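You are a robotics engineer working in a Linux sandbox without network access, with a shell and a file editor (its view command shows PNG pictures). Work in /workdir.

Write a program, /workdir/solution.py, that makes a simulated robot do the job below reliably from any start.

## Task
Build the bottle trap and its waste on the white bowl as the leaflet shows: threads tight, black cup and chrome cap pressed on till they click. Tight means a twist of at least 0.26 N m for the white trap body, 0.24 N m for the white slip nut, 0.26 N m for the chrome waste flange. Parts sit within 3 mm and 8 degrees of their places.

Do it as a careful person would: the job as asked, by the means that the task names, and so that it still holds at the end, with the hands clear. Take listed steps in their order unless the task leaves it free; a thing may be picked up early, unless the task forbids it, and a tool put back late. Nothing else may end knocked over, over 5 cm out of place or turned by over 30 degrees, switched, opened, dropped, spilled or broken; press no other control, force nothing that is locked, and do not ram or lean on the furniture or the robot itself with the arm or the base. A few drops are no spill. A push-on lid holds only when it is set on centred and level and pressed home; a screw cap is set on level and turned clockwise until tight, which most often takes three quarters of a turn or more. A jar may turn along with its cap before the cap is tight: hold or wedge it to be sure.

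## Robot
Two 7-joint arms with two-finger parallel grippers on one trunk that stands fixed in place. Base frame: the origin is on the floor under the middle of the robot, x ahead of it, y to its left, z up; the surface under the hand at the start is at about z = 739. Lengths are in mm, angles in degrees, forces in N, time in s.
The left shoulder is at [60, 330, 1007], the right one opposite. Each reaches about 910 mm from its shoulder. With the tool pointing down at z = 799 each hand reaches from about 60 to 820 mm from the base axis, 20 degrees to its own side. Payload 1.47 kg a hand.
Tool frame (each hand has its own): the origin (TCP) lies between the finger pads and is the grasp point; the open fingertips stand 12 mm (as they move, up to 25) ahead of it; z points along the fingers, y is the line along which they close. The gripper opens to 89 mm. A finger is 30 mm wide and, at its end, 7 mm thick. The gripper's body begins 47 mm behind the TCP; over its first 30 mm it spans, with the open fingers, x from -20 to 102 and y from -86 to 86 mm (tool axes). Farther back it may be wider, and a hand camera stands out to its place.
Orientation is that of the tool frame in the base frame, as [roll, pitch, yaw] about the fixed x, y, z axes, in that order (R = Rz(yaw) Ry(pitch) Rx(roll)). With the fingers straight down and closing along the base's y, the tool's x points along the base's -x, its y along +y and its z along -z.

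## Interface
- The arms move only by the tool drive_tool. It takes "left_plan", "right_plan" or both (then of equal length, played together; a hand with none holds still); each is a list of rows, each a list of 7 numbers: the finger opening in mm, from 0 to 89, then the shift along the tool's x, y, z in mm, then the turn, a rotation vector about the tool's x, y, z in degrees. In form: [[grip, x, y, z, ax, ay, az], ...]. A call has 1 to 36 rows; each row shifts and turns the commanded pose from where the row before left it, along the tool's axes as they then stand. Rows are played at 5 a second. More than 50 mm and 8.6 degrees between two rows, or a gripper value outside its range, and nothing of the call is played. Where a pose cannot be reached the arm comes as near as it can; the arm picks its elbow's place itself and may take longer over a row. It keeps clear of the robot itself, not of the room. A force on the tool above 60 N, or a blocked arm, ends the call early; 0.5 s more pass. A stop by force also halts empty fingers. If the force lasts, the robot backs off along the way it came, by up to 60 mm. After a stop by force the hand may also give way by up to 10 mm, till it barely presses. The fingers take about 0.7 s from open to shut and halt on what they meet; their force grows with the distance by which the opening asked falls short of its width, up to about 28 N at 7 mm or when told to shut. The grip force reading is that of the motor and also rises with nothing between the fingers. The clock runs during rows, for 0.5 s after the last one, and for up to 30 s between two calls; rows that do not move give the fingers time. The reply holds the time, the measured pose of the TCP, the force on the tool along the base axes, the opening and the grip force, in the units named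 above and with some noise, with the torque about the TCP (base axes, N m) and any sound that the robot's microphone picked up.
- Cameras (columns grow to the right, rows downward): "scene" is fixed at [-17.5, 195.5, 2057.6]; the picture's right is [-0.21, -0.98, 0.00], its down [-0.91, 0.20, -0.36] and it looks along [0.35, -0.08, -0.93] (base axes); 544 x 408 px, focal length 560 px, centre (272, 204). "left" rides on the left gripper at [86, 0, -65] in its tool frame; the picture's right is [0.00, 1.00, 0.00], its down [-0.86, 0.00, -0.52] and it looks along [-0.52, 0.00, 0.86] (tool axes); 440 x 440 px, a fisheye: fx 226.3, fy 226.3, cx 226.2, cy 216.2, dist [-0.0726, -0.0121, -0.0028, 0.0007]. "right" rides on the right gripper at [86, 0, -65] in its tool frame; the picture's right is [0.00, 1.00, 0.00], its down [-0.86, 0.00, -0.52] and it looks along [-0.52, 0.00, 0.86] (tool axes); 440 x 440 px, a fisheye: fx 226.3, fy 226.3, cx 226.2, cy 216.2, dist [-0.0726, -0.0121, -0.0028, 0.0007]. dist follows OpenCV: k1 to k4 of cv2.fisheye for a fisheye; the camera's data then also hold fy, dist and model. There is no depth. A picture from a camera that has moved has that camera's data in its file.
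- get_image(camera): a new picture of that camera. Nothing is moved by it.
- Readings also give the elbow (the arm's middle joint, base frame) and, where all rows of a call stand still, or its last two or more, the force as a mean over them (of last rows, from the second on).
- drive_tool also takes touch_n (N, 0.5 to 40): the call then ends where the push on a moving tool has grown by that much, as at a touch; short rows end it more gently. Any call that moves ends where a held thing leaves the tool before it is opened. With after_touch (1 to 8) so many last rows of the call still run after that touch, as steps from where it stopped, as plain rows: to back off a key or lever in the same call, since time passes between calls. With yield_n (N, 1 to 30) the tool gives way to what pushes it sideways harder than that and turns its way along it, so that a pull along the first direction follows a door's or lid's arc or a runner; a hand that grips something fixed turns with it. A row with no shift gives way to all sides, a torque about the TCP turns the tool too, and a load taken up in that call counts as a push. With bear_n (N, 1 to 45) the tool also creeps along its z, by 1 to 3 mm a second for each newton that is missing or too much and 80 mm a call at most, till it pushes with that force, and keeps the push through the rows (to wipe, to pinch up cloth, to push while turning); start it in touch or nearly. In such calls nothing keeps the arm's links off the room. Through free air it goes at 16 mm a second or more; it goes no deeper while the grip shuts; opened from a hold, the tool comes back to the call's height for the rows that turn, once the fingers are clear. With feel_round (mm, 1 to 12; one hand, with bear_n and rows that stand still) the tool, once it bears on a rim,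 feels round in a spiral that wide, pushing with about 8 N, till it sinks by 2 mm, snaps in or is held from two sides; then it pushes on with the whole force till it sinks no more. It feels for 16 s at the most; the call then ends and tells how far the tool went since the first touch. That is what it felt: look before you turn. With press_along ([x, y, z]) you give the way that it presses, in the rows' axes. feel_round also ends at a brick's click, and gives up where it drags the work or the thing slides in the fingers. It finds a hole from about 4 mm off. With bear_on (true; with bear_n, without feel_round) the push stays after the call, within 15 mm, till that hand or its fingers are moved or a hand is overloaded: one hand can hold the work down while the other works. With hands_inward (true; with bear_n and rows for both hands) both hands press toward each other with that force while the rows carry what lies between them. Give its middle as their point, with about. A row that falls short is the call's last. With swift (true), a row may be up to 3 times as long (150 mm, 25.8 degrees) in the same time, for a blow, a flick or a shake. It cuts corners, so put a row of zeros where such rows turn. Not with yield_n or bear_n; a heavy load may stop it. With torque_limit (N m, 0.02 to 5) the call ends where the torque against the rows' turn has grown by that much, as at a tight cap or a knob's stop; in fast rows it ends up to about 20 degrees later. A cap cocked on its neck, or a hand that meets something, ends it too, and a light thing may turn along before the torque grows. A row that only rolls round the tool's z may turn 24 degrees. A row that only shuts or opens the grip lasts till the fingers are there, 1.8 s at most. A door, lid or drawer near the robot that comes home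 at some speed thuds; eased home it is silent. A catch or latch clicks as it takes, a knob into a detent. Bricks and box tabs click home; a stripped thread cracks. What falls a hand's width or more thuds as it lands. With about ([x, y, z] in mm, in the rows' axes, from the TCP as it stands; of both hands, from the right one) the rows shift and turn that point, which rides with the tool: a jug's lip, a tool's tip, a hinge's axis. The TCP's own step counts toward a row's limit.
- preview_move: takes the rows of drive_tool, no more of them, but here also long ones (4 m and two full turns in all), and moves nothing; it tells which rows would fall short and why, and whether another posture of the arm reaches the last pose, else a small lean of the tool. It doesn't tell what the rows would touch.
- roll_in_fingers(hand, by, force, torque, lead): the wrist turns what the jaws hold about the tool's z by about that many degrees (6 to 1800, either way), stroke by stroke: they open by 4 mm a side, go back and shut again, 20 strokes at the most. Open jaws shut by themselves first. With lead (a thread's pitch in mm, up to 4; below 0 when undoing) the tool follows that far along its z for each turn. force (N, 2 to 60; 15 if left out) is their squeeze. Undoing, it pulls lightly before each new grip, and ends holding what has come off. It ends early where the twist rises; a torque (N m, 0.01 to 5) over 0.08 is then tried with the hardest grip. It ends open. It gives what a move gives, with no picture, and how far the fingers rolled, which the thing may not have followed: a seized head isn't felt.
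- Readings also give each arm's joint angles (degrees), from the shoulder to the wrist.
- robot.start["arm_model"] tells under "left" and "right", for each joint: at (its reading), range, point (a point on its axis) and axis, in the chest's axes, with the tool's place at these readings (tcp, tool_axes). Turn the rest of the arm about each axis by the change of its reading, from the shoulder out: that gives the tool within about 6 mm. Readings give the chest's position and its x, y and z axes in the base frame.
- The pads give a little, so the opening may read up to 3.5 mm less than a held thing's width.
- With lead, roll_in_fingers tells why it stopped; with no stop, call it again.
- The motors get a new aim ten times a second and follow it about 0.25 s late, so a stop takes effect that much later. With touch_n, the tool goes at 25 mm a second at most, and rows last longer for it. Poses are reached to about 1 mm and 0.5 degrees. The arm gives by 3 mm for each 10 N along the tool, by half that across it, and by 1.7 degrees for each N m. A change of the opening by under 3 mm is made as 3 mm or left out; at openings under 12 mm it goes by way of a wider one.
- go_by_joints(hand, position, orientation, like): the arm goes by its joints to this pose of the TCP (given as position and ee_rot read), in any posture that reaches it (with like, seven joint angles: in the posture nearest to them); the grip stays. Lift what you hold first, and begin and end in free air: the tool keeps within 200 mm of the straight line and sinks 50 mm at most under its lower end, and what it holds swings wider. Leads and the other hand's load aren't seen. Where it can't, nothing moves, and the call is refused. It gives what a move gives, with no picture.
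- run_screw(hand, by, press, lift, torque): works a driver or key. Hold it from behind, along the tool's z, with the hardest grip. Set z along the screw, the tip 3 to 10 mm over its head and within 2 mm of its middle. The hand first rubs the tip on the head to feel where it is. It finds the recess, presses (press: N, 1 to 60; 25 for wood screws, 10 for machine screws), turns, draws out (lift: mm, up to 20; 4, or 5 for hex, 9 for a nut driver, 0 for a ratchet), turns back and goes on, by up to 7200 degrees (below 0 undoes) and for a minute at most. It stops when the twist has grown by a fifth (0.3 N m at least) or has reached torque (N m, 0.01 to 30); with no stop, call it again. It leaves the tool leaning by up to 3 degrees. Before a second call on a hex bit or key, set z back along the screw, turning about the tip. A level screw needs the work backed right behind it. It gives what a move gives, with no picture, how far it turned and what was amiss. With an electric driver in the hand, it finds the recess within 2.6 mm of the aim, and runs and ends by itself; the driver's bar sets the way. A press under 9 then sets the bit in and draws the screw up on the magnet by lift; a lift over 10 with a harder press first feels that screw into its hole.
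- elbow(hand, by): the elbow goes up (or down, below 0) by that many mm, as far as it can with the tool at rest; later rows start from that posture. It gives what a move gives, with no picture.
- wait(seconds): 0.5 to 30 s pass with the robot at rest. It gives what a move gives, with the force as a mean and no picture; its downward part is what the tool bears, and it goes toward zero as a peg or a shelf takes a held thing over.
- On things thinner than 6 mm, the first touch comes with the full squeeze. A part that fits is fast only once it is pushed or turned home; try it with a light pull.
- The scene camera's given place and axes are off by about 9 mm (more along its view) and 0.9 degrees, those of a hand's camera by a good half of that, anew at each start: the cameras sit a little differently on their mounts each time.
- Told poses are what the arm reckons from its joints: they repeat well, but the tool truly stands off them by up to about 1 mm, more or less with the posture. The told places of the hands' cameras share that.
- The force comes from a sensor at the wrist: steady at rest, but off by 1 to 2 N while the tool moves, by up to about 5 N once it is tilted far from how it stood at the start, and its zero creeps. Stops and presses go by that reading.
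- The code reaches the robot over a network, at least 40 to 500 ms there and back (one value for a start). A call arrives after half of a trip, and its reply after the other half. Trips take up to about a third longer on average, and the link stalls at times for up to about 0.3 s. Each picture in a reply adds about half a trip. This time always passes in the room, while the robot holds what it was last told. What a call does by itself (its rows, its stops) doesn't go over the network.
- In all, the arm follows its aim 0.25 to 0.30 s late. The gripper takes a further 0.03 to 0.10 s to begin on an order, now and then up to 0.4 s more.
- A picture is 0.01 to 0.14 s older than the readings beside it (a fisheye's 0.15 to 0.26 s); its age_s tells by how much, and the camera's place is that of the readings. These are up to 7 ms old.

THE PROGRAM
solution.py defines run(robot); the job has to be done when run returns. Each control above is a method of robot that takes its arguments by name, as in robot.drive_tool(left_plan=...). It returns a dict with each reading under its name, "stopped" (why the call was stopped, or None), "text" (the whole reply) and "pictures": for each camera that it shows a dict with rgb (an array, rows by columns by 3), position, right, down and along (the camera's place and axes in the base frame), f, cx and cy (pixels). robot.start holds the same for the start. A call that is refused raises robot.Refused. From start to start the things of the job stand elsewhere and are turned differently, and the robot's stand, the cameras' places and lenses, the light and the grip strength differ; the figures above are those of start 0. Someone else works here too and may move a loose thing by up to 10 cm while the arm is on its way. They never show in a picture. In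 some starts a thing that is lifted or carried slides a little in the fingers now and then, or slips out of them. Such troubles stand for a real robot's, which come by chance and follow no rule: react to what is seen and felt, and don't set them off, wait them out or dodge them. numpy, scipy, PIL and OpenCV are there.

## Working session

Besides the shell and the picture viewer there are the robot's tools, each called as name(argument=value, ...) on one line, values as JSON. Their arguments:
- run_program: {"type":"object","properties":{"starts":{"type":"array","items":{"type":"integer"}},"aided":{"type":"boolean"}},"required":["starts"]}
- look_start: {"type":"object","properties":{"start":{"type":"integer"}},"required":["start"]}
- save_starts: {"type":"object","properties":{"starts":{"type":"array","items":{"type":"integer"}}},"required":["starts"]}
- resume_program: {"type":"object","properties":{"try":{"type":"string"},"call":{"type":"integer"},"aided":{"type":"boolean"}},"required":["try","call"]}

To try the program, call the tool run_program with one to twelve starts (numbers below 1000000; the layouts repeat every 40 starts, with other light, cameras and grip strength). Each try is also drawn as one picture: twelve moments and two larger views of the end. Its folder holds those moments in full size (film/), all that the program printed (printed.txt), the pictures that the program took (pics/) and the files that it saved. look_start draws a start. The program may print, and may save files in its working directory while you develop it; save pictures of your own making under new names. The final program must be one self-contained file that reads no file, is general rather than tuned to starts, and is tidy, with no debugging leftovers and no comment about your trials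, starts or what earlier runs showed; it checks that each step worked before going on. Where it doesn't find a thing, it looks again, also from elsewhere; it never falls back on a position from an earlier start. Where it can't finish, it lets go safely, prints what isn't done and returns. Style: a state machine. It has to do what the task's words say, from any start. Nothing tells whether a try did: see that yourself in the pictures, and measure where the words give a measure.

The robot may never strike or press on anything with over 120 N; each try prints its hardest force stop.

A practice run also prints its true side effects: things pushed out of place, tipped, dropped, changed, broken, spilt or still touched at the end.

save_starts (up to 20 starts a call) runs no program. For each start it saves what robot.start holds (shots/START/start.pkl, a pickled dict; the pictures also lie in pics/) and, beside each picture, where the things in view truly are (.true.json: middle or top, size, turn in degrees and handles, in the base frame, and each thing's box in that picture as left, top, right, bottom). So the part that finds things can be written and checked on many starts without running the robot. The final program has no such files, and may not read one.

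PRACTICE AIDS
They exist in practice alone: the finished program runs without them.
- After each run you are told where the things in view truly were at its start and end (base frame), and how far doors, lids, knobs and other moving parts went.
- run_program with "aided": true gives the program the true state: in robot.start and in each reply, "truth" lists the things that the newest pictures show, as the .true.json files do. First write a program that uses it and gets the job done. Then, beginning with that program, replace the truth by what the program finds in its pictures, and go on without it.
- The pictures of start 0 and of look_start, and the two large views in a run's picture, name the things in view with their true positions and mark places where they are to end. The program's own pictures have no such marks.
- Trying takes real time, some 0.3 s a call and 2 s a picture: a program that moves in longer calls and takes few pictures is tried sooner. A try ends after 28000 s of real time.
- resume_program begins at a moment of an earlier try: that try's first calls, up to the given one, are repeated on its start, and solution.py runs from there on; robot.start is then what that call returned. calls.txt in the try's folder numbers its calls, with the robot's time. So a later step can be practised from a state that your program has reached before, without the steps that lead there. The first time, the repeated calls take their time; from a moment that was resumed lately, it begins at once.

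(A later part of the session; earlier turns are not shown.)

```bash
cd /workdir && ls -la . src dev old runs | head -150 && wc -l src/* dev/*
```

```text
.:
total 80
drwxr-xr-x  9 agent agent  4096 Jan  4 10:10 .
drwxr-xr-x 22 root  root   4096 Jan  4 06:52 ..
drwxr-xr-x  2 agent agent  4096 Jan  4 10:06 dev
drwxr-xr-x  3 agent agent  4096 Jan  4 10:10 old
drwxr-xr-x  2 agent agent  4096 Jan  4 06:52 pics
drwxr-xr-x 53 agent agent  4096 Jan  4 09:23 runs
drwxr-xr-x 42 agent agent  4096 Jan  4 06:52 shots
-rw-r--r--  1 agent agent 42395 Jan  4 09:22 solution.py
drwxr-xr-x  2 agent agent  4096 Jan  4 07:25 src
drwxr-xr-x  3 agent agent  4096 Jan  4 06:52 start0

dev:
total 6428
drwxr-xr-x 2 agent agent    4096 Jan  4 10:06 .
drwxr-xr-x 9 agent agent    4096 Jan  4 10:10 ..
-rw-r--r-- 1 agent agent    1259 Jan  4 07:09 cam.py
-rw-r--r-- 1 agent agent     552 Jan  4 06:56 e1.py
-rw-r--r-- 1 agent agent    1864 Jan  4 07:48 e10.py
-rw-r--r-- 1 agent agent    1812 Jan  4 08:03 e11.py
-rw-r--r-- 1 agent agent    2175 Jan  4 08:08 e12.py
-rw-r--r-- 1 agent agent    1677 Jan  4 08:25 e13.py
-rw-r--r-- 1 agent agent    6486 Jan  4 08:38 e14.py
-rw-r--r-- 1 agent agent    6732 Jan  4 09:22 e15.py
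-rw-r--r-- 1 agent agent    1354 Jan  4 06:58 e2.py
-rw-r--r-- 1 agent agent    1950 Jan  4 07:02 e3.py
-rw-r--r-- 1 agent agent    1931 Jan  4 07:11 e4.py
-rw-r--r-- 1 agent agent    1734 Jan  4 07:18 e5.py
-rw-r--r-- 1 agent agent    1130 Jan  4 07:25 e6.py
-rw-r--r-- 1 agent agent    1683 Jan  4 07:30 e7.py
-rw-r--r-- 1 agent agent     605 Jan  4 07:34 e8.py
-rw-r--r-- 1 agent agent    1946 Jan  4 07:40 e9.py
-rw-r--r-- 1 agent agent  868608 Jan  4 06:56 leaf0.png
-rw-r--r-- 1 agent agent     312 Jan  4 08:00 lg.sh
-rw-r--r-- 1 agent agent     311 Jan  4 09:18 lg2.sh
-rw-r--r-- 1 agent agent    2352 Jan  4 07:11 lib0.py
-rw-r--r-- 1 agent agent 2797025 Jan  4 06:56 m0.png
-rw-r--r-- 1 agent agent      91 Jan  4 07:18 mk.sh
-rw-r--r-- 1 agent agent     754 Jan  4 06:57 mont.py
-rw-r--r-- 1 agent agent    1128 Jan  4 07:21 s_body0.pkl
-rw-r--r-- 1 agent agent    1173 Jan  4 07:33 s_body1.pkl
-rw-r--r-- 1 agent agent    1173 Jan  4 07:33 s_body2.pkl
-rw-r--r-- 1 agent agent    1128 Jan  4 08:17 s_body_124.pkl
-rw-r--r-- 1 agent agent    1128 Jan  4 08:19 s_body_164.pkl
-rw-r--r-- 1 agent agent    1128 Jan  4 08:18 s_body_44.pkl
-rw-r--r-- 1 agent agent    1128 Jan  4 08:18 s_body_84.pkl
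-rw-r--r-- 1 agent agent     964 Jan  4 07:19 s_cal.pkl
-rw-r--r-- 1 agent agent    1556 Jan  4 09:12 s_catcher_164.pkl
-rw-r--r-- 1 agent agent    1556 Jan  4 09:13 s_catcher_204.pkl
-rw-r--r-- 1 agent agent    1556 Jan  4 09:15 s_catcher_244.pkl
-rw-r--r-- 1 agent agent    1532 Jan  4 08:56 s_cup_164.pkl
-rw-r--r-- 1 agent agent    1532 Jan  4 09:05 s_cup_204.pkl
-rw-r--r-- 1 agent agent    1532 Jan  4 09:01 s_cup_244.pkl
-rw-r--r-- 1 agent agent    1342 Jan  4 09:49 s_flange0_164.pkl
-rw-r--r-- 1 agent agent    1342 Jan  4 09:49 s_flange0_244.pkl
-rw-r--r-- 1 agent agent    1342 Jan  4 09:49 s_flange0_284.pkl
-rw-r--r-- 1 agent agent    1342 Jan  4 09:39 s_flange0_44.pkl
-rw-r--r-- 1 agent agent    1539 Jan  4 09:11 s_flange_164.pkl
-rw-r--r-- 1 agent agent    1539 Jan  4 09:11 s_flange_204.pkl
-rw-r--r-- 1 agent agent    1539 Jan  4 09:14 s_flange_244.pkl
-rw-r--r-- 1 agent agent    1532 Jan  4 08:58 s_gasket_164.pkl
-rw-r--r-- 1 agent agent    1532 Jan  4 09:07 s_gasket_204.pkl
-rw-r--r-- 1 agent agent    1532 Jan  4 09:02 s_gasket_244.pkl
-rw-r--r-- 1 agent agent    1515 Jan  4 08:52 s_nut0_164.pkl
-rw-r--r-- 1 agent agent    1515 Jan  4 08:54 s_nut0_204.pkl
-rw-r--r-- 1 agent agent    1515 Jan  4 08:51 s_nut0_244.pkl
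-rw-r--r-- 1 agent agent    1515 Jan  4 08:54 s_nut_164.pkl
-rw-r--r-- 1 agent agent    1515 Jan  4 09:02 s_nut_204.pkl
-rw-r--r-- 1 agent agent    1515 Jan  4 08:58 s_nut_244.pkl
-rw-r--r-- 1 agent agent    1508 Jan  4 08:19 s_pipe_124.pkl
-rw-r--r-- 1 agent agent    1508 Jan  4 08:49 s_pipe_164.pkl
-rw-r--r-- 1 agent agent    1508 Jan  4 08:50 s_pipe_204.pkl
-rw-r--r-- 1 agent agent    1508 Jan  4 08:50 s_pipe_244.pkl
-rw-r--r-- 1 agent agent    1508 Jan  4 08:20 s_pipe_44.pkl
-rw-r--r-- 1 agent agent    1508 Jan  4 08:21 s_pipe_84.pkl
-rw-r--r-- 1 agent agent    1166 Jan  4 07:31 s_seal.pkl
-rw-r--r-- 1 agent agent    1508 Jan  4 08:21 s_washer_124.pkl
-rw-r--r-- 1 agent agent    1508 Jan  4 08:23 s_washer_164.pkl
-rw-r--r-- 1 agent agent    1508 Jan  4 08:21 s_washer_44.pkl
-rw-r--r-- 1 agent agent    1508 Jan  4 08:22 s_washer_84.pkl
-rw-r--r-- 1 agent agent    2352 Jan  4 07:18 shapes0.py
-rw-r--r-- 1 agent agent    1107 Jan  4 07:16 t1.py
-rw-r--r-- 1 agent agent    4354 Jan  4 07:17 t2.py
-rw-r--r-- 1 agent agent    1291 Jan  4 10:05 t3.py
-rw-r--r-- 1 agent agent    2010 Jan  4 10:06 t4.py
-rw-r--r-- 1 agent agent     275 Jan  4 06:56 truth.py
-rw-r--r-- 1 agent agent 1883128 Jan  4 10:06 v.png
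-rw-r--r-- 1 agent agent  712752 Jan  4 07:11 v2.png
-rw-r--r-- 1 agent agent   10961 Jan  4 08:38 x0.py

old:
total 56
drwxr-xr-x 3 agent agent  4096 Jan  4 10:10 .
drwxr-xr-x 9 agent agent  4096 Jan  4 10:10 ..
-rw-r--r-- 1 agent agent 42395 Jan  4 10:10 exp15.py
drwxr-xr-x 2 agent agent  4096 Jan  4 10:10 src1

runs:
total 212
drwxr-xr-x 53 agent agent 4096 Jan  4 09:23 .
drwxr-xr-x  9 agent agent 4096 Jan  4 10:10 ..
drwxr-xr-x  3 agent agent 4096 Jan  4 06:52 002_start1
drwxr-xr-x  4 agent agent 4096 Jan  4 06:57 004_start0
drwxr-xr-x  4 agent agent 4096 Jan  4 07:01 005_start0
drwxr-xr-x  4 agent agent 4096 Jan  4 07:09 006_start5
drwxr-xr-x  4 agent agent 4096 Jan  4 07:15 007_start2
drwxr-xr-x  4 agent agent 4096 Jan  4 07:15 007_start4
drwxr-xr-x  4 agent agent 4096 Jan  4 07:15 007_start8
drwxr-xr-x  4 agent agent 4096 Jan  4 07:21 008_start4
drwxr-xr-x  4 agent agent 4096 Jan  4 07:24 009_start4
drwxr-xr-x  4 agent agent 4096 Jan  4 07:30 010_start4
drwxr-xr-x  4 agent agent 4096 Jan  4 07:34 011_start4
drwxr-xr-x  4 agent agent 4096 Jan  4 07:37 012_start4
drwxr-xr-x  4 agent agent 4096 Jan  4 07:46 013_start124
drwxr-xr-x  4 agent agent 4096 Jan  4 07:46 013_start164
drwxr-xr-x  4 agent agent 4096 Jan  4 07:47 013_start44
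drwxr-xr-x  4 agent agent 4096 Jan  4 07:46 013_start84
drwxr-xr-x  4 agent agent 4096 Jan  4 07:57 014_start124
drwxr-xr-x  4 agent agent 4096 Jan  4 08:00 014_start164
drwxr-xr-x  4 agent agent 4096 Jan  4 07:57 014_start44
drwxr-xr-x  4 agent agent 4096 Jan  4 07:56 014_start84
drwxr-xr-x  4 agent agent 4096 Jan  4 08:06 015_start124
drwxr-xr-x  4 agent agent 4096 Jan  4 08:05 015_start164
drwxr-xr-x  4 agent agent 4096 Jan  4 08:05 015_start204
drwxr-xr-x  4 agent agent 4096 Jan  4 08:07 015_start244
drwxr-xr-x  4 agent agent 4096 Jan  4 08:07 015_start44
drwxr-xr-x  4 agent agent 4096 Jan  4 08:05 015_start84
drwxr-xr-x  4 agent agent 4096 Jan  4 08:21 016_start124
drwxr-xr-x  4 agent agent 4096 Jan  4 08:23 016_start164
drwxr-xr-x  4 agent agent 4096 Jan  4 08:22 016_start44
drwxr-xr-x  4 agent agent 4096 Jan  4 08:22 016_start84
drwxr-xr-x  4 agent agent 4096 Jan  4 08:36 017_start124
drwxr-xr-x  4 agent agent 4096 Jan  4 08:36 017_start44
drwxr-xr-x  4 agent agent 4096 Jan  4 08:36 017_start84
drwxr-xr-x  4 agent agent 4096 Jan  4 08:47 018_start124
drwxr-xr-x  4 agent agent 4096 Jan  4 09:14 018_start164
drwxr-xr-x  4 agent agent 4096 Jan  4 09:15 018_start204
drwxr-xr-x  4 agent agent 4096 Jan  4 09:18 018_start244
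drwxr-xr-x  4 agent agent 4096 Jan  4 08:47 018_start44
drwxr-xr-x  4 agent agent 4096 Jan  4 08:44 018_start84
drwxr-xr-x  4 agent agent 4096 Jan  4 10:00 019_start164
drwxr-xr-x  4 agent agent 4096 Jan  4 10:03 019_start244
drwxr-xr-x  4 agent agent 4096 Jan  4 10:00 019_start284
drwxr-xr-x  4 agent agent 4096 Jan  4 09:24 019_start42
drwxr-xr-x  4 agent agent 4096 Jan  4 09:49 019_start44
drwxr-xr-x  4 agent agent 4096 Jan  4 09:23 019_start46
drwxr-xr-x  4 agent agent 4096 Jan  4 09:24 019_start47
drwxr-xr-x  4 agent agent 4096 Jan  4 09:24 019_start55
drwxr-xr-x  4 agent agent 4096 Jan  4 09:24 019_start58
     97 src/a_geom.py
     59 src/b_cam.py
     90 src/c_shape.py
    107 src/d_fit.py
    147 src/f_arm.py
     23 dev/cam.py
     13 dev/e1.py
     21 dev/e10.py
     29 dev/e11.py
     28 dev/e12.py
     22 dev/e13.py
     74 dev/e14.py
     73 dev/e15.py
     23 dev/e2.py
     29 dev/e3.py
     35 dev/e4.py
     28 dev/e5.py
     19 dev/e6.py
     25 dev/e7.py
     11 dev/e8.py
     30 dev/e9.py
   3407 dev/leaf0.png
      2 dev/lg.sh
      2 dev/lg2.sh
     49 dev/lib0.py
  10210 dev/m0.png
      1 dev/mk.sh
     16 dev/mont.py
      6 dev/s_body0.pkl
      1 dev/s_body1.pkl
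      1 dev/s_body2.pkl
      6 dev/s_body_124.pkl
      7 dev/s_body_164.pkl
      7 dev/s_body_44.pkl
      6 dev/s_body_84.pkl
      5 dev/s_cal.pkl
     12 dev/s_catcher_164.pkl
     10 dev/s_catcher_204.pkl
     10 dev/s_catcher_244.pkl
     12 dev/s_cup_164.pkl
      9 dev/s_cup_204.pkl
     12 dev/s_cup_244.pkl
      9 dev/s_flange0_164.pkl
      8 dev/s_flange0_244.pkl
      9 dev/s_flange0_284.pkl
     10 dev/s_flange0_44.pkl
     12 dev/s_flange_164.pkl
      8 dev/s_flange_204.pkl
     10 dev/s_flange_244.pkl
     12 dev/s_gasket_164.pkl
     10 dev/s_gasket_204.pkl
     11 dev/s_gasket_244.pkl
     10 dev/s_nut0_164.pkl
      9 dev/s_nut0_204.pkl
     10 dev/s_nut0_244.pkl
     10 dev/s_nut_164.pkl
      9 dev/s_nut_204.pkl
     10 dev/s_nut_244.pkl
      9 dev/s_pipe_124.pkl
     11 dev/s_pipe_164.pkl
      9 dev/s_pipe_204.pkl
     11 dev/s_pipe_244.pkl
     10 dev/s_pipe_44.pkl
      9 dev/s_pipe_84.pkl
      0 dev/s_seal.pkl
      9 dev/s_washer_124.pkl
     11 dev/s_washer_164.pkl
     10 dev/s_washer_44.pkl
      9 dev/s_washer_84.pkl
     35 dev/shapes0.py
     22 dev/t1.py
     82 dev/t2.py
     21 dev/t3.py
     35 dev/t4.py
      7 dev/truth.py
   7444 dev/v.png
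   2719 dev/v2.png
    189 dev/x0.py
  25583 total
```

```bash
cd /workdir && cat src/a_geom.py src/b_cam.py src/c_shape.py src/d_fit.py
```

```text
"""Builds the bottle trap on its bowl, part by part, in the leaflet's order.

The parts are known by their shapes. The hand cameras are calibrated on the
bowl, and find each part by fitting its outline: on the table, in the fingers
and on the stack. Lengths are in mm, angles in degrees, poses 4 x 4 matrices.
"""
import itertools
from dataclasses import dataclass
from enum import Enum, auto

import cv2
import numpy as np
from scipy.spatial.transform import Rotation

# ---------------------------------------------------------------- geometry

X, Y, Z = np.eye(3)
DOWN = np.diag([-1.0, 1.0, -1.0])
HANDS = ("left", "right")


def norm(v):
    return np.linalg.norm(v, axis=-1)


def unit(v):
    v = np.asarray(v, float)
    return v / (norm(v)[..., None] + 1e-12)


def turn(vector):
    """Rotation matrix of a rotation vector."""
    return cv2.Rodrigues(np.radians(np.asarray(vector, float)))[0]


def turn_vector(matrix):
    return Rotation.from_matrix(matrix[:3, :3]).as_rotvec(degrees=True)


def swing(a, b):
    """The smallest rotation that takes direction a to direction b."""
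    axis = np.cross(a, b)
    if norm(axis) < 1e-9:
        axis = np.cross(a, X if abs(a[0]) < 0.9 else Y)
    return turn(unit(axis) * angle_between(a, b))


def angle_between(a, b):
    return np.degrees(np.arccos(np.clip(unit(a) @ unit(b), -1, 1)))


def heading(v):
    return np.degrees(np.arctan2(v[1], v[0]))


def wrap(angle):
    return (angle + 180) % 360 - 180


def pose(position=(0, 0, 0), rotation=np.eye(3)):
    result = np.eye(4)
    result[:3, :3], result[:3, 3] = rotation, position
    return result


def inverse(p):
    return pose(-p[:3, 3] @ p[:3, :3], p[:3, :3].T)


def apply(p, points):
    return np.asarray(points, float) @ p[:3, :3].T + p[:3, 3]


def shifted(p, shift):
    return pose(p[:3, 3] + shift, p[:3, :3])


def turned(p, rotation, about):
    """Pose p after a rotation about a point, both in p's parent frame."""
    return pose(about - rotation @ about, rotation) @ p


def between(a, b, share):
    rotation = a[:3, :3] @ turn(share * turn_vector(inverse(a) @ b))
    return pose(a[:3, 3] + share * (b[:3, 3] - a[:3, 3]), rotation)


def apart(a, b):
    """Distance and angle from one pose to another."""
    return norm(a[:3, 3] - b[:3, 3]), norm(turn_vector(inverse(a) @ b))


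def fingertip(gap):
    """How far the fingertips stand ahead of the TCP at an opening."""
    return -30.3 + np.sqrt(55.0 ** 2 - (gap / 2 - 9.4) ** 2)


# ----------------------------------------------------------------- cameras

class View:
    """A picture, with the pose of the camera and of the hand that carries it."""

    def __init__(self, picture, tool=None, gap=None, mount=np.eye(4)):
        self.rgb = np.asarray(picture["rgb"], np.float32)
        axes = np.column_stack([picture[k] for k in ("right", "down", "along")])
        self.told = pose(picture["position"], Rotation.from_matrix(axes).as_matrix())
        self.camera = self.told @ mount
        self.focal = picture["f"]
        self.centre = np.array([picture["cx"], picture["cy"]])
        self.tool, self.gap = tool, gap
        self.angles = np.linspace(0, 1.3, 600)
        if "dist" in picture:
            series = np.polyval([*picture["dist"][::-1], 1], self.angles ** 2)
            self.radii = self.focal * self.angles * series
        else:
            self.radii = self.focal * np.tan(self.angles)

    def pixels(self, local):
        """Pixels of points that are given in the camera's frame."""
        off_axis = np.hypot(local[..., 0], local[..., 1]) + 1e-9
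        radius = np.interp(np.arctan2(off_axis, local[..., 2]), self.angles, self.radii)
        return self.centre + local[..., :2] * (radius / off_axis)[..., None]

    def project(self, points):
        return self.pixels(apply(inverse(self.camera), points))

    def sample(self, pixels, image=None, interpolation=cv2.INTER_LINEAR):
        """Colours at an array of pixels with one or two leading axes."""
        image = self.rgb if image is None else image
        grid = pixels.astype(np.float32).reshape(-1, pixels.shape[-2], 2)
        values = cv2.remap(image, grid, None, interpolation, borderMode=cv2.BORDER_REPLICATE)
        return values.reshape(pixels.shape[:-1] + image.shape[2:])

    def sees(self, points):
        """Which points are in the picture and not behind the camera's own hand."""
        pixels = self.project(points)
        size = np.array(self.rgb.shape[1::-1])
        seen = np.all((pixels > 4) & (pixels < size - 5), axis=-1)
        if self.tool is None:
            return seen
        seen &= (norm(pixels - self.centre) < 210) & (pixels[..., 1] < 362)
        eye = apply(inverse(self.tool), self.camera[:3, 3])
        rays = apply(inverse(self.tool), points[seen]) - eye + 1e-9
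        half, tip = self.gap / 2, fingertip(self.gap)
        free = np.ones(len(rays), bool)
        for side, box in itertools.product((1, -1), (
                [[-17, half - 1, tip - 45], [17, half + 8, tip + 1]],
                [[-10, half, tip - 45], [10, half + 16, tip - 8]],
                [[-19, half - 1, -60], [19, half + 26, tip - 38]])):
            reach = ((np.array(box) * [1, side, 1] - eye)[:, None] / rays)
            enter, leave = reach.min(axis=0).max(axis=1), reach.max(axis=0).min(axis=1)
            free &= (enter > leave) | (enter > 1) | (leave < 0)
        seen[seen] = free
        return seen


# ------------------------------------------------------------------ shapes

class Lathe:
    """A solid of revolution; its section is a ring of (radius, height) corners."""

    CELL, PAD = 0.25, 4.0

    def __init__(self, section, frame=np.eye(4)):
        self.section, self.frame = np.array(section, float), frame
        self.low = self.section[:, 1].min() - self.PAD
        cells = (self.section - [0, self.low]) / self.CELL
        self.grid = np.zeros((cells.max(axis=0)[::-1] + self.PAD / self.CELL).astype(int), np.uint8)
        cv2.fillPoly(self.grid, [np.round(cells).astype(np.int32)], 1)

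    def contains(self, points):
        local = apply(inverse(self.frame), points)
        column = (np.hypot(local[..., 0], local[..., 1]) / self.CELL + 0.5).astype(int)
        row = ((local[..., 2] - self.low) / self.CELL + 0.5).astype(int)
        rows, columns = self.grid.shape
        return self.grid[np.clip(row, 0, rows - 1), np.minimum(column, columns - 1)] > 0

    def contours(self, eye, spacing):
        """Points, tangents and outward normals of its rims, and of its flanks from an eye."""
        eye = apply(inverse(self.frame), eye)
        steps = np.roll(self.section, -1, axis=0) - self.section
        normals = unit(steps[:, ::-1] * [1, -1])
        found = []
        for corner, step, normal, before in zip(self.section, steps, normals, np.roll(normals, 1, axis=0)):
            if corner[0] > 1:
                angles = np.linspace(0, 2 * np.pi, int(2 * np.pi * corner[0] / spacing) + 2)[:-1]
                radial = np.column_stack([np.cos(angles), np.sin(angles), 0 * angles])
                mean = unit(normal + before)
                found.append((radial * corner[0] + Z * corner[1], np.cross(Z, radial),
                              radial * mean[0] + Z * mean[1], np.full(len(angles), normal @ before < 0.6)))
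            cosine = (normal @ corner - normal[1] * eye[2]) / (normal[0] * np.hypot(*eye[:2]) + 1e-9)
            count = int(norm(step) / spacing + 0.3)
            if abs(cosine) < 1 and count and corner[0] + step[0] / 2 > 1:
                line = corner + step * (np.arange(count)[:, None] + 0.5) / count
                for side in (1, -1):
                    radial = turn(Z * (heading(eye) + side * np.degrees(np.arccos(cosine)))) @ X
                    plane = np.array([radial, Z])
                    found.append((line @ plane, np.tile(unit(step) @ plane, (count, 1)),
                                  np.tile(normal @ plane, (count, 1)), np.ones(count, bool)))
        points, tangents, outward, sharp = (np.concatenate(column) for column in zip(*found))
        rotation = self.frame[:3, :3].T
        return apply(self.frame, points), tangents @ rotation, outward @ rotation, sharp


class Shape:
    """A rigid thing made of solids of revolution."""

    def __init__(self, *lathes):
        self.lathes = lathes
        self.skin = np.concatenate([self._skin(lathe) for lathe in lathes])
        self.radius, self.height = lathes[0].section.max(axis=0)
        self.middle = Z * self.height / 2
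        self.extent = norm(self.skin - self.middle).max()

    @staticmethod
    def _skin(lathe, spacing=6):
        points = []
        for a, b in zip(lathe.section, np.roll(lathe.section, -1, axis=0)):
            for radius, height in np.linspace(a, b, int(norm(b - a) / spacing) + 2)[:-1]:
                angles = np.linspace(0, 2 * np.pi, int(2 * np.pi * radius / spacing) + 2)[:-1]
                points += [(radius * np.cos(t), radius * np.sin(t), height) for t in angles]
        return apply(lathe.frame, points)

    def contains(self, points):
        return np.any([lathe.contains(points) for lathe in self.lathes], axis=0)

    def blocks(self, points, directions, nearest=0.8):
        """Which rays run into the shape."""
        steps = np.arange(nearest, 2 * self.extent, 1.5)[:, None]
        return self.contains(points[:, None] + steps * directions[:, None]).any(axis=1)

    def edges(self, eye, spacing):
        """What an eye sees of it: edge points, the way across each, and if it is on the outline."""
        columns = zip(*(lathe.contours(eye, spacing) for lathe in self.lathes))
        points, tangents, outward, sharp = (np.concatenate(column) for column in columns)
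        sight = unit(eye - points)
        seen = ~self.blocks(points + 0.45 * outward, sight, 0)
        points, tangents, outward, sharp, sight = (a[seen] for a in (points, tangents, outward, sharp, sight))
        across = unit(np.cross(tangents, sight))
        across *= np.where(np.sum(across * outward, axis=1) < 0, -1, 1)[:, None]
        outline = ~self.blocks(points + 0.45 * across, -sight, -3)
        crowded = self.blocks(points + 1.5 * across, sight) & outline
        keep = (outline | sharp) & ~crowded
        return points[keep], across[keep], outline[keep]


# --------------------------------------------------------- fitting outlines

class EdgeMatch:
    """The edges of one shape in one view, with the picture's steps across each."""

    STEP = 0.5

    def __init__(self, view, shape, in_camera, reach, hiders=(), spacing=2.0):
        self.view = view
        world = view.camera @ in_camera
        eye = inverse(in_camera)[:3, 3]
        spacing *= max(1, norm(eye - shape.middle) / 200)
        points, across, outline = shape.edges(eye, spacing)
        seen = view.sees(apply(world, points)) & view.sees(apply(world, points + 1.2 * across))
        for other, where in hiders:
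            there = apply(inverse(where) @ world, points)
            sight = unit(apply(inverse(where), view.camera[:3, 3]) - there)
            start = np.sum((other.middle - there) * sight, axis=1) - other.extent
            nearest = there + sight * (start + other.extent)[:, None]
            near = seen & (norm(nearest - other.middle) < other.extent) & (start > -2 * other.extent)
            entry = there + sight * np.maximum(start, 0)[:, None]
            seen[near] = ~other.blocks(entry[near], sight[near])
        self.points, self.outline = points[seen], outline[seen]
        self.count = len(self.points)
        if not self.count:
            return
        self.pixels = view.pixels(apply(in_camera, self.points))
        along = np.cross(across[seen], unit(eye - self.points))
        tangent = unit(view.pixels(apply(in_camera, self.points + 0.1 * along)) - self.pixels)
        self.normals = tangent[:, ::-1] * [1, -1]
        self.offsets = np.arange(-reach, reach + self.STEP / 2, self.STEP)
        spots = np.arange(-reach - 2, reach + 2 + self.STEP / 2, self.STEP)
        line = self.pixels[:, None] + spots[:, None] * self.normals[:, None]
        colours = sum(view.sample(line + slide * tangent[:, None], interpolation=cv2.INTER_CUBIC)
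                      for slide in (-1, 0, 1)) / 3
        slope = norm(colours[:, 2:] - colours[:, :-2])
        level = np.sqrt(norm(colours[:, 4:-4]) / 200 + 0.1)
        before, here, after = slope[:, 2:-4], slope[:, 3:-3], slope[:, 4:-2]
        peak = (here >= before) & (here > after)
        self.places = self.offsets + peak * self.STEP * (after - before) / (4 * here - 2 * (before + after) + 1e-6)
        strength = np.maximum(here / level - 2.5, 0) * peak
        self.strength = strength / (strength + 20)

    def moved(self, in_camera):
        """How far each point has moved across its edge in the picture."""
        return np.sum((self.view.pixels(apply(in_camera, self.points)) - self.pixels) * self.normals, axis=1)

    def pull(self, in_camera, blur):
        """For each point, the way to the likeliest step near it, and a weight."""
        way = self.places - self.moved(in_camera)[:, None]
        likelihood = self.strength ** 2 * np.exp(-0.5 * (way / blur) ** 2)
        total = likelihood.sum(axis=1) + 1e-9
        weight = total / (total + 0.08) * np.where(self.outline, 1, 0.4)
        return (likelihood * way).sum(axis=1) / total, weight

    def support(self, in_camera):
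        """For each point, how clearly the picture has an edge right there."""
        way = self.places - self.moved(in_camera)[:, None]
        return (np.minimum(3 * self.strength, 1) * np.exp(-0.5 * way ** 2)).max(axis=1)


def fit_edges(pairs, layout, spread, reach, hiders=(), spacing=2.0):
    """Finds the unknowns for which shapes best cover the edges in their views.

    pairs holds (view, shape); layout(x) gives each shape's pose in its camera.
    The unknowns x are expected within spread of zero, the edges within reach
    pixels. Returns x and the share of the edges that the pictures bear out.
    """
    spread = np.asarray(spread, float)
    x = np.zeros(len(spread))
    blurs = [max(reach / 2, 1.0)]
    while blurs[-1] > 1:
        blurs.append(max(blurs[-1] / 2, 1.0))
    for blur in blurs + [0.7]:
        matches = [EdgeMatch(view, shape, where, round(2 * blur + 1.5), hiders, spacing)
                   for (view, shape), where in zip(pairs, layout(x))]
        if sum(match.count for match in matches) < 12:
            return x, 0.0

        def each(method, values, *more):
            return [method(match, where, *more) for match, where in zip(matches, layout(values)) if match.count]

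        slopes = np.column_stack([np.concatenate(each(EdgeMatch.moved, x + 0.02 * step)) / 0.02
                                  for step in np.eye(len(x))])
        prior = (blur / spread) ** 2
        for _ in range(5):
            way, weight = (np.concatenate(column) for column in zip(*each(EdgeMatch.pull, x, blur)))
            weighted = slopes.T * weight
            x = x + np.linalg.solve(weighted @ slopes + np.diag(prior), weighted @ way - prior * x)
    support = np.concatenate(each(EdgeMatch.support, x))
    weight = np.concatenate([np.where(match.outline, 1, 0.4) for match in matches if match.count])
    return x, float(support @ weight / weight.sum())


def fit_pose(shape, views, guess, spread, reach, hiders=(), axes=np.eye(3), spacing=2.0):
    """Refines a shape's pose; spread is the doubt along and about the given axes."""
    middle = apply(guess, shape.middle)
    to_cameras = [inverse(view.camera) for view in views]

    def placed(x):
        return shifted(turned(guess, turn(axes @ x[3:]), middle), axes @ x[:3])

    x, score = fit_edges([(view, shape) for view in views], lambda x: to_cameras @ placed(x),
                         spread, reach, hiders, spacing)
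    return placed(x), score
```

```bash
cd /workdir && cat src/f_arm.py dev/shapes0.py
```

```text
# -------------------------------------------------------------------- arms

class Setback(Exception):
    """A step didn't work out."""


class Link:
    """The robot's controls, with their latest readings."""

    def __init__(self, robot):
        self.robot, self.readings = robot, robot.start

    def call(self, control, **arguments):
        try:
            reply = getattr(self.robot, control)(**arguments)
        except self.robot.Refused as refusal:
            raise Setback(f"{control} was refused: {refusal}") from refusal
        if "left_position" in reply:
            self.readings = reply
        return reply


class Kinematics:
    """An arm's joints, for postures with the elbow up."""

    STIFFNESS = np.array([1.5, 1.5, 1.0, 1.0, 1.0, 0.8, 0.8]) * 1e6

    def __init__(self, model, chest):
        self.rest = np.array(model["at"])
        self.low, self.high = np.array(model["range"]).T
        self.points = apply(chest, model["point"])
        self.axes = unit(model["axis"]) @ chest[:3, :3].T
        axes = Rotation.from_matrix(np.transpose(model["tool_axes"])).as_matrix()
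        self.tool = chest @ pose(model["tcp"], axes)
        self.shoulder = self.points[0]

    def forward(self, joints):
        """The tool's pose, and each joint's place and axis."""
        rotation, shift, points, axes = np.eye(3), np.zeros(3), [], []
        for point, axis, angle in zip(self.points, self.axes, joints - self.rest):
            points.append(rotation @ point + shift)
            axes.append(rotation @ axis)
            rotation = rotation @ turn(axis * angle)
            shift = points[-1] - rotation @ point
        return pose(shift, rotation) @ self.tool, np.array(points), np.array(axes)

    def give(self, joints, force, point):
        """The shift and the turn by which the tool yields to a force at a point."""
        tool, points, axes = self.forward(joints)
        bends = axes * (np.sum(np.cross(point - points, force) * axes, axis=1) / self.STIFFNESS)[:, None]
        shift = np.cross(bends, tool[:3, 3] - points).sum(axis=0) + 0.15 * (force + tool[:3, 2] * (force @ tool[:3, 2]))
        return shift, np.degrees(bends.sum(axis=0)) + 0.0017 * np.cross(point - tool[:3, 3], force)

    def solve(self, target, seed=None):
        """Joint angles for a pose with room to spare, or None."""
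        wrist = apply(target, -247 * Z) - self.shoulder
        if norm(wrist) > 725:
            return None
        if seed is None:
            sense = np.sign(self.axes[0, 2])
            seed = [sense * heading(wrist), 20, 0, 90, 0, 70, -sense * wrap(heading(target[:3, 0]) - heading(wrist))]
        joints, free = np.array(seed, float), [0, 1, 3, 4, 5, 6]
        for _ in range(40):
            tool, points, axes = self.forward(joints)
            error = np.r_[(target[:3, 3] - tool[:3, 3]) / 5, turn_vector(target @ inverse(tool))]
            if norm(error) < 0.05:
                joints[[4, 6]] = wrap(joints[[4, 6]])
                room = np.minimum(joints - self.low, self.high - joints).min()
                return joints if room > 12 and norm(points[5] - self.shoulder) < 638 else None
            slopes = np.hstack([np.cross(axes, tool[:3, 3] - points) * np.radians(1) / 5, axes])[free]
            step = np.linalg.solve(slopes @ slopes.T + 1e-3 * np.eye(6), slopes @ error)
            joints[free] += step * min(1, 25 / np.abs(step).max())
            joints[3] = max(joints[3], 35)
        return None


class Arm:
    """One arm: its readings, the pose that it was last told, and its camera."""

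    def __init__(self, link, name):
        self.link, self.name = link, name
        start = link.robot.start
        chest = pose(start["chest position"], np.transpose(start["chest axes"]))
        self.kinematics = Kinematics(start["arm_model"][name], chest)
        self.aim, self.grip = self.tool, 89.0
        self.mount = np.eye(4)

    def read(self, what):
        return np.array(self.link.readings[f"{self.name}_{what}"], float)

    @property
    def tool(self):
        return pose(self.read("position"), Rotation.from_euler("xyz", self.read("ee_rot"), degrees=True).as_matrix())

    @property
    def gap(self):
        return float(self.read("finger_gap"))

    def play(self, poses, **options):
        """Plays one row for each pose; returns the reply that ended it."""
        for first in range(0, len(poses), 36):
            rows = []
            for target in poses[first:first + 36]:
                step = inverse(self.aim) @ target
                shift, twist = step[:3, 3].round(1), turn_vector(step).round(1)
                rows.append([float(v) for v in (self.grip, *shift, *twist)])
                self.aim = self.aim @ pose(shift, turn(twist))
            reply = self.link.call("drive_tool", **{f"{self.name}_plan": rows}, **options)
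            if reply["stopped"] or "bear_n" in options or "out of reach" in reply["text"]:
                self.aim = self.tool
                break
        return reply

    def path(self, targets, step, twist):
        poses, start = [], self.aim
        for target in targets:
            distance, angle = apart(start, target)
            count = int(max(distance / step, angle / twist)) + 1
            poses += [between(start, target, (i + 1) / count) for i in range(count)]
            start = target
        return poses

    def move(self, *targets, step=45.0, twist=8.4, rest=0, **options):
        return self.play(self.path(targets, step, twist) + [targets[-1]] * rest, **options)

    def loaded(self, target, push, point=None):
        """The aim that keeps the tool at a pose while it pushes down at a point."""
        point = target[:3, 3] if point is None else point
        shift, bend = self.kinematics.give(self.read("joint angles"), Z * push, point)
        return pose(target[:3, 3] - shift, turn(-bend) @ target[:3, :3])

        self.grip = float(np.clip(opening, 0, 89))
        return self.play([self.aim])

    def swing_to(self, target, joints):
        angles = Rotation.from_matrix(target[:3, :3]).as_euler("xyz", degrees=True)
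        reply = self.link.call("go_by_joints", hand=self.name, position=target[:3, 3].tolist(),
                               orientation=angles.tolist(), like=joints.tolist())
        self.aim = target
        return reply

    def look(self):
        picture = self.link.call("get_image", camera=self.name)["pictures"][self.name]
        return View(picture, self.tool, self.gap, self.mount)


OUT=pose([0,0,38],turn(Y*90))
SEC={
'white trap bowl':[[(0,0),(27.2,0),(27.1,43),(25.8,56),(24.3,56),(24.1,3),(0,3)]],
'green bowl seal':[[(21.1,0),(22.7,0),(23.7,6.7),(25.9,6.9),(26,9),(21.2,9)]],
'white trap body':[[(27.6,0),(29.3,0),(29.6,15.3),(26.4,19),(26,58.6),(20.9,64.7),(20.7,84),(17.2,84),(16.5,14),(26.3,14)],[(0,22),(16.3,22),(16.3,45),(17.6,45),(17.6,57.3),(14.4,57.3),(14,27),(0,27)]],
'grey inlet pipe':[[(14,0),(16.1,0),(16,95),(13.7,95)]],
'blue cone washer':[[(16.7,0),(19.4,0),(20.8,3),(20.9,9),(16.1,9)]],
'white slip nut':[[(22.4,0),(24.6,0),(24.8,18.3),(23.6,20),(16.6,20),(17.1,16.7),(21.7,16.7)]],
'black waste cup':[[(17.2,0),(19.5,0),(19.7,12),(23.9,18.5),(24.2,41.3),(26,41.5),(25.9,46),(21.4,46),(20.5,18),(17,15)]],
'yellow basin gasket':[[(26.5,0),(28.9,0),(28.9,11),(20.9,11),(20.7,4.5),(26.5,4.5)]],
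'chrome waste flange':[[(14,0),(18.8,0),(19.5,24.5),(28.5,24.5),(28.9,31),(19.8,32),(17.7,28.7),(17.3,3.7),(13.5,3.5)]],
'teal hair catcher':[[(0,0),(16.6,0),(16.8,20),(14.4,20),(14.8,3),(4,3),(3.8,44),(0,44)]],
'chrome waste cap':[[(4.5,0),(8.3,0),(8.3,11.5),(25.3,11.8),(25.8,15.3),(15,18),(0,19),(0,10),(4.5,10)]],
}
HOLDER=[(27.5,0),(35,0),(35,10),(27.5,10)]
def mk(n,sec=None):
    sec=sec or SEC[n]
    return Shape(*[Lathe(s,OUT if i else np.eye(4)) for i,s in enumerate(sec)])
def tool_of(r,h): return pose(r[h+'_position'],Rotation.from_euler('xyz',r[h+'_ee_rot'],degrees=True).as_matrix())
def overlay(view,items,scale=4,half=60,hiders=()):
    c=view.project(apply(items[0][1],items[0][0].middle)); x0,y0=int(c[0])-half,int(c[1])-half
    M=np.array([[1/scale,0,x0],[0,1/scale,y0]])
    im=cv2.warpAffine(view.rgb,M,(2*half*scale,2*half*scale),flags=cv2.WARP_INVERSE_MAP|cv2.INTER_CUBIC)
    im=(255*(im.clip(0,255)/255)**.75).astype(np.uint8)
    for sh,P in items:
        m=EdgeMatch(view,sh,inverse(view.camera)@P,2,hiders)
        if not m.count: continue
        for p,o in zip(m.pixels,m.outline):
            cv2.circle(im,(int(round((p[0]-x0)*scale)),int(round((p[1]-y0)*scale))),1,(255,0,0) if o else (0,255,255),-1)
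    return im
def save(ims,cols,f='/workdir/dev/v.png'):
    ims=list(ims)
    while len(ims)%cols: ims.append(0*ims[0])
    cv2.imwrite(f,np.vstack([np.hstack(ims[i:i+cols]) for i in range(0,len(ims),cols)])[...,::-1])
np.set_printoptions(precision=2,suppress=True,linewidth=160)
```

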